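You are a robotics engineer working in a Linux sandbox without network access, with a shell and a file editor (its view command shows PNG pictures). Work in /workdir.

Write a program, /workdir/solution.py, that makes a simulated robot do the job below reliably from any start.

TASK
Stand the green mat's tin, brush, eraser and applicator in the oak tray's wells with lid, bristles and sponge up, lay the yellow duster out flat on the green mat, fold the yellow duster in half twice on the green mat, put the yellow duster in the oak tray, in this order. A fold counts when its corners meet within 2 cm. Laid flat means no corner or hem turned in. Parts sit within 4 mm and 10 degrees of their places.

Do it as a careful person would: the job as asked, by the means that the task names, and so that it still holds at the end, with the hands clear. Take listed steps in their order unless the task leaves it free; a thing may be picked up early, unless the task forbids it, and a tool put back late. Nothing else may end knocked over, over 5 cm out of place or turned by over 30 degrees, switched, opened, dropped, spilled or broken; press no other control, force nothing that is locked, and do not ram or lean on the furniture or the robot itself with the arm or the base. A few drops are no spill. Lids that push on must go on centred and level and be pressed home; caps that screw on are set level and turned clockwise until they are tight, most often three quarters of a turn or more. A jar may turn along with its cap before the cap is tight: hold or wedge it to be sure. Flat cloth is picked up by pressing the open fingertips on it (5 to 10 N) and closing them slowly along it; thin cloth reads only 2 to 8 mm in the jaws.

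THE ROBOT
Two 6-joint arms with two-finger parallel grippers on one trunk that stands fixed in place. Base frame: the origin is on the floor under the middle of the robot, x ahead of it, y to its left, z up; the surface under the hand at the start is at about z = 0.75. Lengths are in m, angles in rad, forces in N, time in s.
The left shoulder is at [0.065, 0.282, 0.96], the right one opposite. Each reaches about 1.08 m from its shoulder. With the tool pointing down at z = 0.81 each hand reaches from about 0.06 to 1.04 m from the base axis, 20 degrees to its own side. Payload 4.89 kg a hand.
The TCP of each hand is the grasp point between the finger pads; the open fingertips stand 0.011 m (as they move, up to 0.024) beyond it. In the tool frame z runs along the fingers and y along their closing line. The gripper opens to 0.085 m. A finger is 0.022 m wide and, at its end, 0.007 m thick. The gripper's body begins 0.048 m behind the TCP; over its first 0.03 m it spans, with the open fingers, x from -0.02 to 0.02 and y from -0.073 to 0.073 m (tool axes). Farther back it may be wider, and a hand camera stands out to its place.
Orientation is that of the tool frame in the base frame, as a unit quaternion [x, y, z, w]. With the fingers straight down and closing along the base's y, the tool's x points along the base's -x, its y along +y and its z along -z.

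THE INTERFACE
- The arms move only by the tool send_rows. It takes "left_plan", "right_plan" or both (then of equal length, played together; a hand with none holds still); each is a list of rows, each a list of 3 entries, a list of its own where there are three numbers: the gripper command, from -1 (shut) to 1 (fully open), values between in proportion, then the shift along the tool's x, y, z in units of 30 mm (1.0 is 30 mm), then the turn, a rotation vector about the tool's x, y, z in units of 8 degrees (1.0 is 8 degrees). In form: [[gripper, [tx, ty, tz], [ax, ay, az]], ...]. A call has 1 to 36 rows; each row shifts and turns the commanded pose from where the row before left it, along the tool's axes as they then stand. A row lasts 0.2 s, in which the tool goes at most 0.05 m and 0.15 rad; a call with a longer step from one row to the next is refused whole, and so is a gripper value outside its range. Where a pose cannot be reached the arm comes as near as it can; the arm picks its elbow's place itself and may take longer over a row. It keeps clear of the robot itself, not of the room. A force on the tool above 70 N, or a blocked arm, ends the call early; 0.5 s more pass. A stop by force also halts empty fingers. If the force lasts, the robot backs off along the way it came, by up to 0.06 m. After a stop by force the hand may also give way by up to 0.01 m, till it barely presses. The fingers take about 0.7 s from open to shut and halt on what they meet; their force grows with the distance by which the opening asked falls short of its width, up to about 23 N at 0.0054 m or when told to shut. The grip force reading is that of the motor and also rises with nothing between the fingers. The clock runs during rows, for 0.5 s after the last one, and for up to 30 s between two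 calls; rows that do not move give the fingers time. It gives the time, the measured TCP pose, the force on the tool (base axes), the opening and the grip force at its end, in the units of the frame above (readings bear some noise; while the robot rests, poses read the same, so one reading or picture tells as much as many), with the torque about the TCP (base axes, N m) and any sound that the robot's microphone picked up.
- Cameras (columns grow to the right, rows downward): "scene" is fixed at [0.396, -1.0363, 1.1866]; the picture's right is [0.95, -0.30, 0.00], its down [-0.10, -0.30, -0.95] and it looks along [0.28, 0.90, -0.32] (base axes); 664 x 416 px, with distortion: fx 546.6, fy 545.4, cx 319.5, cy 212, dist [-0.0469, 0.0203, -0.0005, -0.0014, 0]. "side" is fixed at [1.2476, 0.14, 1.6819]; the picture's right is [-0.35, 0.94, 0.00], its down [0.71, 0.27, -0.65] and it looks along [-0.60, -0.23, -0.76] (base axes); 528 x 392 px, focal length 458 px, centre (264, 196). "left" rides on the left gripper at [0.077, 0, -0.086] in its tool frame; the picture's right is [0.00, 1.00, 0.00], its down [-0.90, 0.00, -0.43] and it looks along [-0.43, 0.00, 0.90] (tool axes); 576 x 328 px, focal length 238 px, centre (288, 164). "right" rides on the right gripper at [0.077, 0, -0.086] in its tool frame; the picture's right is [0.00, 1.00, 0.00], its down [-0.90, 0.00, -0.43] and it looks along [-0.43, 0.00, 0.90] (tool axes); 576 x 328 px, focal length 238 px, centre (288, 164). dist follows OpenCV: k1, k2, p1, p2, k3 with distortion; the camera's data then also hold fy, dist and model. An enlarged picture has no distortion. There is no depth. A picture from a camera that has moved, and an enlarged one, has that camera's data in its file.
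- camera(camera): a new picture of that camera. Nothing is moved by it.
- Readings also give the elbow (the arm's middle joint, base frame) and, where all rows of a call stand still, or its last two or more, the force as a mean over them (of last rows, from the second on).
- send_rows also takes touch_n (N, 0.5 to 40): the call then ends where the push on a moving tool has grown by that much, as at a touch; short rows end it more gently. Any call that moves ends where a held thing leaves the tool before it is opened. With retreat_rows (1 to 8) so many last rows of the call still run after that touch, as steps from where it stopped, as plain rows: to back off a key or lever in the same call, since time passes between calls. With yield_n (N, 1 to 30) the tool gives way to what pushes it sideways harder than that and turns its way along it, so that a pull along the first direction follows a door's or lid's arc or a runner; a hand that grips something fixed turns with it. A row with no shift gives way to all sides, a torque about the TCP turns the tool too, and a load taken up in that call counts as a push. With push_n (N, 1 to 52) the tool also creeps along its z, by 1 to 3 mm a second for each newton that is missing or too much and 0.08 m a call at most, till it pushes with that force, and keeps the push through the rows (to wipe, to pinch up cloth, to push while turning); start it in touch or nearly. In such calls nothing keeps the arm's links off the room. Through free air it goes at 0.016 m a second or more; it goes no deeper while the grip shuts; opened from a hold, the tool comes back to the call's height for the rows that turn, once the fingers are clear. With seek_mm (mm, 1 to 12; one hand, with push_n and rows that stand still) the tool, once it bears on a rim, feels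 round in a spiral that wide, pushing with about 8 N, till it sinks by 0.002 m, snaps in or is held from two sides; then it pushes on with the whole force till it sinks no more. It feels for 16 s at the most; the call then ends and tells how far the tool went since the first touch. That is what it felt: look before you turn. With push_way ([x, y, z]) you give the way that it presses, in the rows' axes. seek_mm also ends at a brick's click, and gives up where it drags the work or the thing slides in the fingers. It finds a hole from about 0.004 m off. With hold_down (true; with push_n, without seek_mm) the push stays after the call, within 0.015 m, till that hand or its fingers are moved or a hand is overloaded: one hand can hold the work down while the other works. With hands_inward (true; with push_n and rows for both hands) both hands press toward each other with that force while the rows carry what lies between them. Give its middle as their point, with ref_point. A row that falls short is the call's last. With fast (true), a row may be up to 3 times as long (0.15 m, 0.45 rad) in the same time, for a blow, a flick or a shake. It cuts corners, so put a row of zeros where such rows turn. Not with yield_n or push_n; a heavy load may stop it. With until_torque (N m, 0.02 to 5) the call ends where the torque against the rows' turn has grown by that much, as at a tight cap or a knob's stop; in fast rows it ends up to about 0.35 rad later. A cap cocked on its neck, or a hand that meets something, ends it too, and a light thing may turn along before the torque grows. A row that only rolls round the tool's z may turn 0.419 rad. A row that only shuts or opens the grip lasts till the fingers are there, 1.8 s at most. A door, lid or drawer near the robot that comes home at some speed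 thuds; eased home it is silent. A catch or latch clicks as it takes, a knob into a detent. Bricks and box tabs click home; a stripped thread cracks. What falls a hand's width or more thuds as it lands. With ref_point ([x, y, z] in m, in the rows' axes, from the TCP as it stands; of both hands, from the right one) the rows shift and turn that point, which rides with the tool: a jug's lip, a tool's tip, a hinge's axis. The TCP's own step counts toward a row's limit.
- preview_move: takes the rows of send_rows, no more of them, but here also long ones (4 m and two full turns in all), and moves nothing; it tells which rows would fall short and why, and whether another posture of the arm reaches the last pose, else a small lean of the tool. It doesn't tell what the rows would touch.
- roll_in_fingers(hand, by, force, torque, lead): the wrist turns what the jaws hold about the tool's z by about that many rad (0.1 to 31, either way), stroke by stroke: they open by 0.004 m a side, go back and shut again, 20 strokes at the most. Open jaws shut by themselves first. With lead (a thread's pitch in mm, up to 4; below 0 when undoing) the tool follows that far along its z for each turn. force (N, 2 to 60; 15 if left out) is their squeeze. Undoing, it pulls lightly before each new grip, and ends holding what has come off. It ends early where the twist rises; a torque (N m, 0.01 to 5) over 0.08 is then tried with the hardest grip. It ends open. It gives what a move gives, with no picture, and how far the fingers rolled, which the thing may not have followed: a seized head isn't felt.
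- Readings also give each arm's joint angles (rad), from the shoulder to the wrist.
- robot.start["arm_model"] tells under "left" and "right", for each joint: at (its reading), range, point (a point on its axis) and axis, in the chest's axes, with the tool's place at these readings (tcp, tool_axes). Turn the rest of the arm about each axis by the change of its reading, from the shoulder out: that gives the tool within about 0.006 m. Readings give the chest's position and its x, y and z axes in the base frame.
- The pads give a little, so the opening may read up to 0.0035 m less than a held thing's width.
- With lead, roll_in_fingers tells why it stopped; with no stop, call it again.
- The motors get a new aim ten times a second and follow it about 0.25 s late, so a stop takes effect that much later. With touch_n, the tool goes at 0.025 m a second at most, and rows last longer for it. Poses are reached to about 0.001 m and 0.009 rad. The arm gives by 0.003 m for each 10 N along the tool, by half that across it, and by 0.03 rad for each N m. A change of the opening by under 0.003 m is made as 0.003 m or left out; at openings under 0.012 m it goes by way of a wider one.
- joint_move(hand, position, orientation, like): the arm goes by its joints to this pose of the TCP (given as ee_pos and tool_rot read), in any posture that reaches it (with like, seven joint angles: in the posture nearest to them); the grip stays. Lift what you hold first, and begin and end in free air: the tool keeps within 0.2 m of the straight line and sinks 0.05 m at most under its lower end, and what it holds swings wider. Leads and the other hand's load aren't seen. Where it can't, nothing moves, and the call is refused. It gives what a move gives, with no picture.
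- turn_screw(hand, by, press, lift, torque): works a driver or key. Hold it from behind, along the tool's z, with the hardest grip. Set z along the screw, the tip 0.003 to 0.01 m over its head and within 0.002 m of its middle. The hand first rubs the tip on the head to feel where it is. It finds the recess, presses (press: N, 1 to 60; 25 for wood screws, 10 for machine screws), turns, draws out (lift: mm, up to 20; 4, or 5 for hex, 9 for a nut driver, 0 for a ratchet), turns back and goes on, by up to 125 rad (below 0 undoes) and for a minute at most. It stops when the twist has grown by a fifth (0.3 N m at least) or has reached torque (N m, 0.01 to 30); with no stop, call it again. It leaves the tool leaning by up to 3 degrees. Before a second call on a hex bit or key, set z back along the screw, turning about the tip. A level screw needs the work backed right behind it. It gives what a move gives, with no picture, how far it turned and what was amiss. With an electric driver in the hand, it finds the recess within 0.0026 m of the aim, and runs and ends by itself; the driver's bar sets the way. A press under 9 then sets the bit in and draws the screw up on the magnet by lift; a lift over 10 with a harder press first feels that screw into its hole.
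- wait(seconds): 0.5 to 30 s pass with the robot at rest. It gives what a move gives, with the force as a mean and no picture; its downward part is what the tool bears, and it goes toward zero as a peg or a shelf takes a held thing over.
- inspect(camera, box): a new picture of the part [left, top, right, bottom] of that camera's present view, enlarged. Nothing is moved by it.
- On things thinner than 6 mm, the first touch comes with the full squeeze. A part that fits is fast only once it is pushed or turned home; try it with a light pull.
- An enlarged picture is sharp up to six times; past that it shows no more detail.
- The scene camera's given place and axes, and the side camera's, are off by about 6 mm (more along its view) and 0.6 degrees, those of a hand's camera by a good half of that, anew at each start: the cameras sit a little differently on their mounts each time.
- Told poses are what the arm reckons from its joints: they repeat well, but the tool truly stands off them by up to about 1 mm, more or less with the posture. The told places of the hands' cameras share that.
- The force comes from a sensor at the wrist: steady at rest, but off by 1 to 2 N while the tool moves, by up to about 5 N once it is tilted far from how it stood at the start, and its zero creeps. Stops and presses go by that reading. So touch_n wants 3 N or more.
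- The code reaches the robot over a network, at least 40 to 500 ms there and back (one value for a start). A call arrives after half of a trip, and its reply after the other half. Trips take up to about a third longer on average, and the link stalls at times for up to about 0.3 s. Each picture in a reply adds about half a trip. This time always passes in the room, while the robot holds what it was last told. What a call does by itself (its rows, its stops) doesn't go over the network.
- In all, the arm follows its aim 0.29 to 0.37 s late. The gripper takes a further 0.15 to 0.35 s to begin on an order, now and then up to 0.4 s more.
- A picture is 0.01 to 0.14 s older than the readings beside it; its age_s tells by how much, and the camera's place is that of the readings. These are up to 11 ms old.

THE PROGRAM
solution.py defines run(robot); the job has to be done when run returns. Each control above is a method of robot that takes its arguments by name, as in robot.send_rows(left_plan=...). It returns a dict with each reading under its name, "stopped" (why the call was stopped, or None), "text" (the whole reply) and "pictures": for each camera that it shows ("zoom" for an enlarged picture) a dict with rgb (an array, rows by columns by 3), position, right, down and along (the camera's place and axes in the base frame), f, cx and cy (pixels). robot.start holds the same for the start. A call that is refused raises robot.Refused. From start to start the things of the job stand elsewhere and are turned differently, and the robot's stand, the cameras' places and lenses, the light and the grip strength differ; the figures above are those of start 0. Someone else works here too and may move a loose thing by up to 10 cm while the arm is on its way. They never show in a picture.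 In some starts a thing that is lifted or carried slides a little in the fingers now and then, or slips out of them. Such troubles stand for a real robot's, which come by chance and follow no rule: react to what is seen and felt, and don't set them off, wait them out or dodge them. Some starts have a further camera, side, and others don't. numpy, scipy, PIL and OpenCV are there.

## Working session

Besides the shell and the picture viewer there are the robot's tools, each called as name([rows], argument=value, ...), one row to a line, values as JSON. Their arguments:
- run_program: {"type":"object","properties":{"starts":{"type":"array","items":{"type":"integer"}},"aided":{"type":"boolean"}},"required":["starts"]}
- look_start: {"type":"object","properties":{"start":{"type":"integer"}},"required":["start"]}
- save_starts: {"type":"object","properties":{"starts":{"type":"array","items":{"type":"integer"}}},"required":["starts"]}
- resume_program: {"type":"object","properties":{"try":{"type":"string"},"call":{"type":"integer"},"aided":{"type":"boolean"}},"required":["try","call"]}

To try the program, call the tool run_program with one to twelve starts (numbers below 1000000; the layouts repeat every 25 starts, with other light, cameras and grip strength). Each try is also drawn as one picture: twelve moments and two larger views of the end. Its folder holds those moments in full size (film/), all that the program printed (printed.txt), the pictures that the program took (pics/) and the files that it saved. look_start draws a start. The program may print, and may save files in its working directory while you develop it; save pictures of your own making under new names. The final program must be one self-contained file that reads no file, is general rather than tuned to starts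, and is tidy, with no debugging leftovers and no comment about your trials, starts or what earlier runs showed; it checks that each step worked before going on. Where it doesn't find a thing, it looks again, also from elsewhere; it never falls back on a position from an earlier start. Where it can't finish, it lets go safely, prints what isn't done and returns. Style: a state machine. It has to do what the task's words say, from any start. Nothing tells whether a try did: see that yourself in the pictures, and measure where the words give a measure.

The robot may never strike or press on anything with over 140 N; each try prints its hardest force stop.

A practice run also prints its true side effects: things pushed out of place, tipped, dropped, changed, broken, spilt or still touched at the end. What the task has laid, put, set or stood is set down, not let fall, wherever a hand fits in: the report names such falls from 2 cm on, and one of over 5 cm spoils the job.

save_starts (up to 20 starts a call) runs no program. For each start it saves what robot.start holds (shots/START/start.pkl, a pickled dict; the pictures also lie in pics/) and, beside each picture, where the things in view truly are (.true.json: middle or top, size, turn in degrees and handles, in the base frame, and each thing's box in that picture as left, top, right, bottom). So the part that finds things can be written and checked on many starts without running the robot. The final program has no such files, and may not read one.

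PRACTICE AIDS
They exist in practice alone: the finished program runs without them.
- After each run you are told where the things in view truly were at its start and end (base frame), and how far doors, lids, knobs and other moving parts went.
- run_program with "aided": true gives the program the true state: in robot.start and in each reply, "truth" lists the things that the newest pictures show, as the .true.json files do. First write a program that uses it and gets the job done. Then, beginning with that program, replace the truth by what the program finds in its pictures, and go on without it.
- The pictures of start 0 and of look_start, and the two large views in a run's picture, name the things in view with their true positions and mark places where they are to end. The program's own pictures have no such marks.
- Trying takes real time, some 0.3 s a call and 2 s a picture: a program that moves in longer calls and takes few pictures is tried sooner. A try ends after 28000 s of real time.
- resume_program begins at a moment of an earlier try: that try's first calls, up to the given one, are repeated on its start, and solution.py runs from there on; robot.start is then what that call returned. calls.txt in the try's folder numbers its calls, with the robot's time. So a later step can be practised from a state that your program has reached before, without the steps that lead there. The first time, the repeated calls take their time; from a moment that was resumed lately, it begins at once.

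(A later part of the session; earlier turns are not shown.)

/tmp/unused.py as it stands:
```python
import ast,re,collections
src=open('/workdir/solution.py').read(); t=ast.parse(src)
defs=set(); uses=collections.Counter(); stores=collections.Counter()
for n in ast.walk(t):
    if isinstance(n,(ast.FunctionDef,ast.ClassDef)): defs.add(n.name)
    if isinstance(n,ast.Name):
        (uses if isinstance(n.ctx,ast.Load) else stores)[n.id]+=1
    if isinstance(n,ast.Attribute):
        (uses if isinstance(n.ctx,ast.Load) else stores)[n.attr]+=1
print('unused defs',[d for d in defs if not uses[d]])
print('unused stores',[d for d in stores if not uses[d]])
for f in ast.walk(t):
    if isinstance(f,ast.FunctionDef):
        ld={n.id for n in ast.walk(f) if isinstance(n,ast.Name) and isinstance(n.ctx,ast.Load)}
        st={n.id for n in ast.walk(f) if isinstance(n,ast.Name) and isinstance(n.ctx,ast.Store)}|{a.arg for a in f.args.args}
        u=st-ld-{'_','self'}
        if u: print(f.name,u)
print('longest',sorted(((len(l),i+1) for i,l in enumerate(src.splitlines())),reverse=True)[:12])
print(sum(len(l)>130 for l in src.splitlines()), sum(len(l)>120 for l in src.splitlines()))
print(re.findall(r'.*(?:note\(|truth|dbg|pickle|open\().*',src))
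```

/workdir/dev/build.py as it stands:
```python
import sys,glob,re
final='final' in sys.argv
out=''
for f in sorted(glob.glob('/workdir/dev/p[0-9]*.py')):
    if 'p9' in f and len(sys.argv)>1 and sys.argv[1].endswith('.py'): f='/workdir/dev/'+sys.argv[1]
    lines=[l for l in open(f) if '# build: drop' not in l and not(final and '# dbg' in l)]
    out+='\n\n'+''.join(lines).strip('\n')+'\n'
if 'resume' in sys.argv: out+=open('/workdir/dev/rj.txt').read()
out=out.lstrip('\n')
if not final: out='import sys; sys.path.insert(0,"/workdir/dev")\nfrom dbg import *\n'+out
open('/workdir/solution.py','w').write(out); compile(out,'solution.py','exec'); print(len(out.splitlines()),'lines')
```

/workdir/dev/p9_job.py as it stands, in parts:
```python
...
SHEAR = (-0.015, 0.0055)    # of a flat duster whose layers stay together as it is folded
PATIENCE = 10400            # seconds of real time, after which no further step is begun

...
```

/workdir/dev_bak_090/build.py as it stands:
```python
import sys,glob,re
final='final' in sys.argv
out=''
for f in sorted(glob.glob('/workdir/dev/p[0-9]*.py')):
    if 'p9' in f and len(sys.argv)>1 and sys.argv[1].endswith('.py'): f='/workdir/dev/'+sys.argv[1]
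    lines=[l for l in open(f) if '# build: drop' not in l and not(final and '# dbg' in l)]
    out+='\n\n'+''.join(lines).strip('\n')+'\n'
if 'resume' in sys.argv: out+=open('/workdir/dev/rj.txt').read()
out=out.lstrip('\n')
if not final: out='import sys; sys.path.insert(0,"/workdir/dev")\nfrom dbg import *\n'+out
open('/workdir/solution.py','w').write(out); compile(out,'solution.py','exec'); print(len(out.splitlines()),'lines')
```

```bash
cd /workdir/dev && sed -i 's/^PATIENCE = 10400 /PATIENCE = 25000 /' p9_job.py && grep -n PATIENCE p9_job.py; python3 build.py final && python3 /tmp/unused.py; grep -n -i -E "dbg|note\(|truth|pickle" ../solution.py; tail -5 ../solution.py; wc -l ../solution.py; diff final_B.txt ../solution.py
```

```text
9:PATIENCE = 25000            # seconds of real time, after which no further step is begun
44:        state, deadline = self.survey, time.time() + PATIENCE
1926 lines
unused defs ['bristly']
unused stores ['wood', 'pale', 'black', '_']
longest [(138, 1656), (138, 1545), (138, 1030), (136, 834), (134, 1715), (134, 1418), (132, 1676), (131, 1434), (131, 1283), (131, 1259), (130, 1507), (130, 1441)]
10 45
[]
        return self.check_kit


def run(robot):
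    Job(robot).run()
1926 ../solution.py
767c767
<         if not self.still_there(hand, grip.item, frame, foot):
---
>         if TRAY.beyond(self.tray.into(frame.centre)) > 0 and not self.still_there(hand, grip.item, frame, foot):
835a836,837
>         if grip.item.shape.size[0] > 0.08:      # a long item that is half way down has one end on the rim
>             return foot < FLOOR_Z + 0.003
837a840,845
>     def filled(self, picture, name):
>         """The share of the item's well that shows the item's colour."""
>         shape, well = ITEMS[name].shape, self.well(name)
>         chart = Chart([picture], well.centre, 0.06, shape.z + FLOOR_Z - MAT_Z, 0.001)
>         return getattr(chart, shape.colour)[shape.beyond(well.into(chart.xy)) < -0.002].mean()
> 
848,850c856,857
<         chart = Chart([picture], well.centre, 0.06, z, 0.001)
<         filled = getattr(chart, shape.colour)[shape.beyond(well.into(chart.xy)) < -0.002].mean()
<         return filled > 0.6 and share > 0.5 and apart(frame.centre, well.centre) < 0.003 and abs(rise[0]) < 0.008
---
>         return (self.filled(picture, name) > 0.6 and share > 0.5
>                 and apart(frame.centre, well.centre) < 0.003 and abs(rise[0]) < 0.008)
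853c860,863
<         """Looks closely at the item's likely places; gives the hand, its frame, the height of its foot and the picture."""
---
>         """Looks closely at the item's likely places; gives the hand, its frame, the height of its foot and the picture.
> 
>         The frame is None where the item covers its well, but its outline cannot be told from the rim's.
>         """
863c873
<             if frame:
---
>             if frame or place is well and self.filled(picture, name) > 0.9:
870,871c880,881
<         askew = apart(frame.centre, self.well(name).centre) < 0.012
<         if askew and self.seated(hand, name):
---
>         askew = not frame or apart(frame.centre, self.well(name).centre) < 0.012
>         if frame and askew and self.seated(hand, name):
873c883
<         grip, start, goal = self.choose_grip(hand, name, frame, picture)
---
>         grip, start, goal = self.choose_grip(hand, name, frame or self.well(name), picture)
1716c1726
< PATIENCE = 10400            # seconds of real time, after which no further step is begun
---
> PATIENCE = 25000            # seconds of real time, after which no further step is begun
```

```bash
cd /workdir && mkdir -p /tmp/chk && cp solution.py /tmp/chk/ && cd /tmp/chk && python3 -c "
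import solution, ast
print('imports ok', callable(solution.run))
src=open('solution.py').read()
t=ast.parse(src)
print([ast.unparse(n) for n in ast.walk(t) if isinstance(n,(ast.Import,ast.ImportFrom))])
"; grep -n -E "open\(|imread|imwrite|\.save\(|\.load\(" solution.py; echo '--- words'; grep -n -i -E "trial|\btry [0-9]|start [0-9]|earlier run|practice|todo|debug|xxx" solution.py; echo '--- bristly'; grep -n "bristly" solution.py; echo '--- head'; sed -n 1,25p solution.py; echo '--- changed part'; sed -n 826,900p solution.py; echo '--- job'; sed -n 1720,1785p solution.py
```

```text
imports ok True
['import contextlib', 'import math', 'import time', 'import cv2', 'import numpy as np', 'from scipy import ndimage, optimize', 'from scipy.spatial.transform import Rotation']
--- words
--- bristly
295:    def bristly(self):
427:    "brush": Item(Shape((0.100, 0.033), MAT_Z + 0.021, "bristly", blunt=0.011),
--- head
import contextlib
import math
import time

import cv2
import numpy as np
from scipy import ndimage, optimize
from scipy.spatial.transform import Rotation

# ---------------------------------------------------------------- geometry

HANDS = ("left", "right")
OTHER = {"left": "right", "right": "left"}
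SIDE = {"left": 1.0, "right": -1.0}
SHOULDER = {h: np.array([0.06, 0.42 * SIDE[h], 0.96]) for h in HANDS}
WRIST_OFFSET, WRIST_LINK, TOOL_LENGTH = 0.134, 0.100, 0.242
MAX_SPAN = 0.800            # shoulder to wrist, a little short of a straight elbow
MAX_ROLL = 2.95             # of the last joint
OPEN = 0.085
UP = np.array([0.0, 0.0, 1.0])
CAMERA_AT = np.array([0.077, 0.0, -0.086])
CAMERA_AXES = Rotation.from_euler("zy", [math.pi / 2, -0.445]).as_matrix()   # right, down, along


def unit(v):
--- changed part
        rig.settle(hand, grip.pose(goal, BLOCK_Z + 0.012))
        first = foot = self.lower(grip, FLOOR_Z - 0.003)
        if foot > FLOOR_Z + 0.002:
            feel = {"seek_mm": 3} if foot > BLOCK_Z - 0.004 else {"yield_n": 1.5}
            rig.play({hand: [rig.aim[hand]] * 8}, push_n=7, **feel)
            foot = rig.pose(hand)[0][2] - grip.rise
        if FLOOR_Z + 0.003 < foot < BLOCK_Z - 0.003 and not grip.item.shape.round:
            p, rot = rig.aim[hand]
            rig.play({hand: [(p + at(goal.axes[0] * mm / 1000, 0), rot) for mm in (1, 2, 3, 3, 1, -1, -2, -3, -3, -1, 0, 0)]}, push_n=5)
            foot = rig.pose(hand)[0][2] - grip.rise
        if grip.item.shape.size[0] > 0.08:      # a long item that is half way down has one end on the rim
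            return foot < FLOOR_Z + 0.003
        return foot < BLOCK_Z - 0.006 or foot < first - 0.007

    def filled(self, picture, name):
        """The share of the item's well that shows the item's colour."""
        shape, well = ITEMS[name].shape, self.well(name)
        chart = Chart([picture], well.centre, 0.06, shape.z + FLOOR_Z - MAT_Z, 0.001)
        return getattr(chart, shape.colour)[shape.beyond(well.into(chart.xy)) < -0.002].mean()

    def seated(self, hand, name, swing=0.0):
        """Whether the item is seen to stand in its well, the right way up, by a camera that is turned by `swing`."""
        shape, spot = ITEMS[name].shape, self.well(name).centre
        z = shape.z + FLOOR_Z - MAT_Z
        picture = self.eyes.peer(hand, at(spot, z), 0.22, 0.09, swing=swing)
        tray, _, share = fit_tray([picture], self.tray, 0.012)
        self.tray = tray if share > 0.15 else self.tray
        well = self.well(name)
        frame, rise, share = fit_edges([picture], [well], shape.edge + [0, 0, FLOOR_Z - MAT_Z, 0, 0],
                                       shape.contrast, [0.0], 0.02)
        return (self.filled(picture, name) > 0.6 and share > 0.5
                and apart(frame.centre, well.centre) < 0.003 and abs(rise[0]) < 0.008)

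    def find(self, name):
        """Looks closely at the item's likely places; gives the hand, its frame, the height of its foot and the picture.

        The frame is None where the item covers its well, but its outline cannot be told from the rim's.
        """
        item, well, refitted = ITEMS[name], self.well(name), set()
        for place in self.places[name] + [well]:
            hand = self.hand_for(name, place.centre)
            if hand not in refitted:
                self.refit_tray(hand)
                refitted.add(hand)
            foot = self.level(place.centre)
            foot = FLOOR_Z + 0.005 if apart(place.centre, well.centre) < 0.012 else foot + item.stand * (foot == MAT_Z)
            frame, picture = self.measure(hand, name, place.centre, foot)
            if frame or place is well and self.filled(picture, name) > 0.9:
                return hand, frame, foot, picture
        raise Setback(f"the {name} was not found")

    def stow(self, name):
        """One try at taking an item from where it stands to its well."""
        hand, frame, foot, picture = self.find(name)
        askew = not frame or apart(frame.centre, self.well(name).centre) < 0.012
        if frame and askew and self.seated(hand, name):
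            return
        grip, start, goal = self.choose_grip(hand, name, frame or self.well(name), picture)
        self.take(grip, start, foot)
        if not ITEMS[name].stand and (askew or MAT.beyond(self.mat.into(start.centre)) > -0.006):
            self.set_aside(name, grip, start)
            raise Setback(f"the {name} had to be stood level on the mat first")
        self.carry(name, grip, start, goal)
        if not self.insert(grip, goal):
            grip.rise += min(0.015, self.rig.pose(hand)[0][2] - grip.rise - FLOOR_Z)
            self.set_aside(name, grip, goal)
            raise Setback(f"the {name} did not go into its well")
        self.let_go(grip)
        if not self.seated(hand, name):
            raise Setback(f"the {name} does not stand in its well")


# ---------------------------------------------------------------- seeing the duster

HEM = 0.294
--- job

# ---------------------------------------------------------------- the job

STEPS = ("the kit in its wells", "the duster laid flat", "the duster folded twice", "the duster in the tray")
SHIFTS = np.array([(0.0, 0.0), (0.06, -0.1), (0.06, 0.1)])      # of the places to look from, try by try
SHEAR = (-0.015, 0.0055)    # of a flat duster whose layers stay together as it is folded
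PATIENCE = 25000            # seconds of real time, after which no further step is begun


class Job:
    """The job as a state machine: each state does one step, checks it, and gives the state that comes next."""

    def __init__(self, robot):
        self.rig = Rig(robot)
        self.eyes = Eyes(self.rig)
        self.kit = self.duster = None
        self.troubles = (Setback, robot.Refused, ValueError, IndexError)    # the last two from pictures that show too little
        self.visits = {}
        self.shape = None           # the duster's frame, size and corners, when it lies flat
        self.stack = None           # the duster, when it lies folded
        self.touches = 0            # that it has had since it was laid down
        self.heading = 0.0          # of the duster's edges, as last laid
        self.lays = 0               # since it last hung by a corner
        self.tries = dict.fromkeys(ITEMS, 0)
        self.done = [False] * len(STEPS)
        # For each state: how often it may be tried, and the state that follows a setback in it.
        self.rules = {
            self.survey: (6, self.survey),
            self.stow: (30, self.stow),
            self.check_kit: (8, self.check_kit),
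            self.prepare: (4, self.prepare),
            self.spread: (24, self.spread),
            self.lay_out: (96, self.lay_out),
            self.smooth: (40, self.lay_out),
            self.fold: (12, self.spread),
            self.check_fold: (72, self.spread),
            self.put_away: (12, self.check_fold),
            self.check_tray: (36, self.spread),
        }

    def run(self):
        state, deadline = self.survey, time.time() + PATIENCE
        while state and time.time() < deadline:
            limit, fallback = self.rules[state]
            self.visits[state] = self.visits.get(state, 0) + 1
            if self.visits[state] > limit:
                break
            try:
                state = state()
            except self.troubles as why:
                print(f"{state.__name__}: {why}")
                self.free_hands()
                state = fallback
        with contextlib.suppress(*self.troubles):
            self.eyes.rest()
        for step, done in zip(STEPS, self.done):
            if not done:
                print("Not done:", step)

    def free_hands(self):
        with contextlib.suppress(*self.troubles):
            if self.kit and self.kit.grip:
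                self.kit.put_down()
            elif self.duster:
                self.duster.let_go()
```

```bash
cd /workdir; ls -d */ | head -30; ls -dt */*/ 2>/dev/null | head -30
```

```text
dev/
dev_bak_090/
dev_bak_092/
dev_bak_ctx11/
dev_bak_ctx5/
dev_bak_ctx7/
dev_bak_ctx8/
pics/
runs/
shots/
start0/
runs/094_start102/
runs/094_start232/
runs/094_start8/
runs/094_start219/
runs/094_start107/
runs/094_start108/
runs/094_start103/
runs/094_start117/
runs/094_start119/
runs/094_start220/
runs/094_start148/
runs/094_start228/
dev/__pycache__/
runs/093_start228/
runs/092_start234/
runs/092_start233/
runs/092_start237/
runs/092_start239/
runs/092_start229/
runs/092_start232/
runs/092_start236/
runs/092_start235/
runs/092_start238/
runs/092_start230/
runs/092_start231/
runs/092_start228/
runs/091_start107/
runs/091_start222/
runs/091_start227/
runs/091_start220/
```

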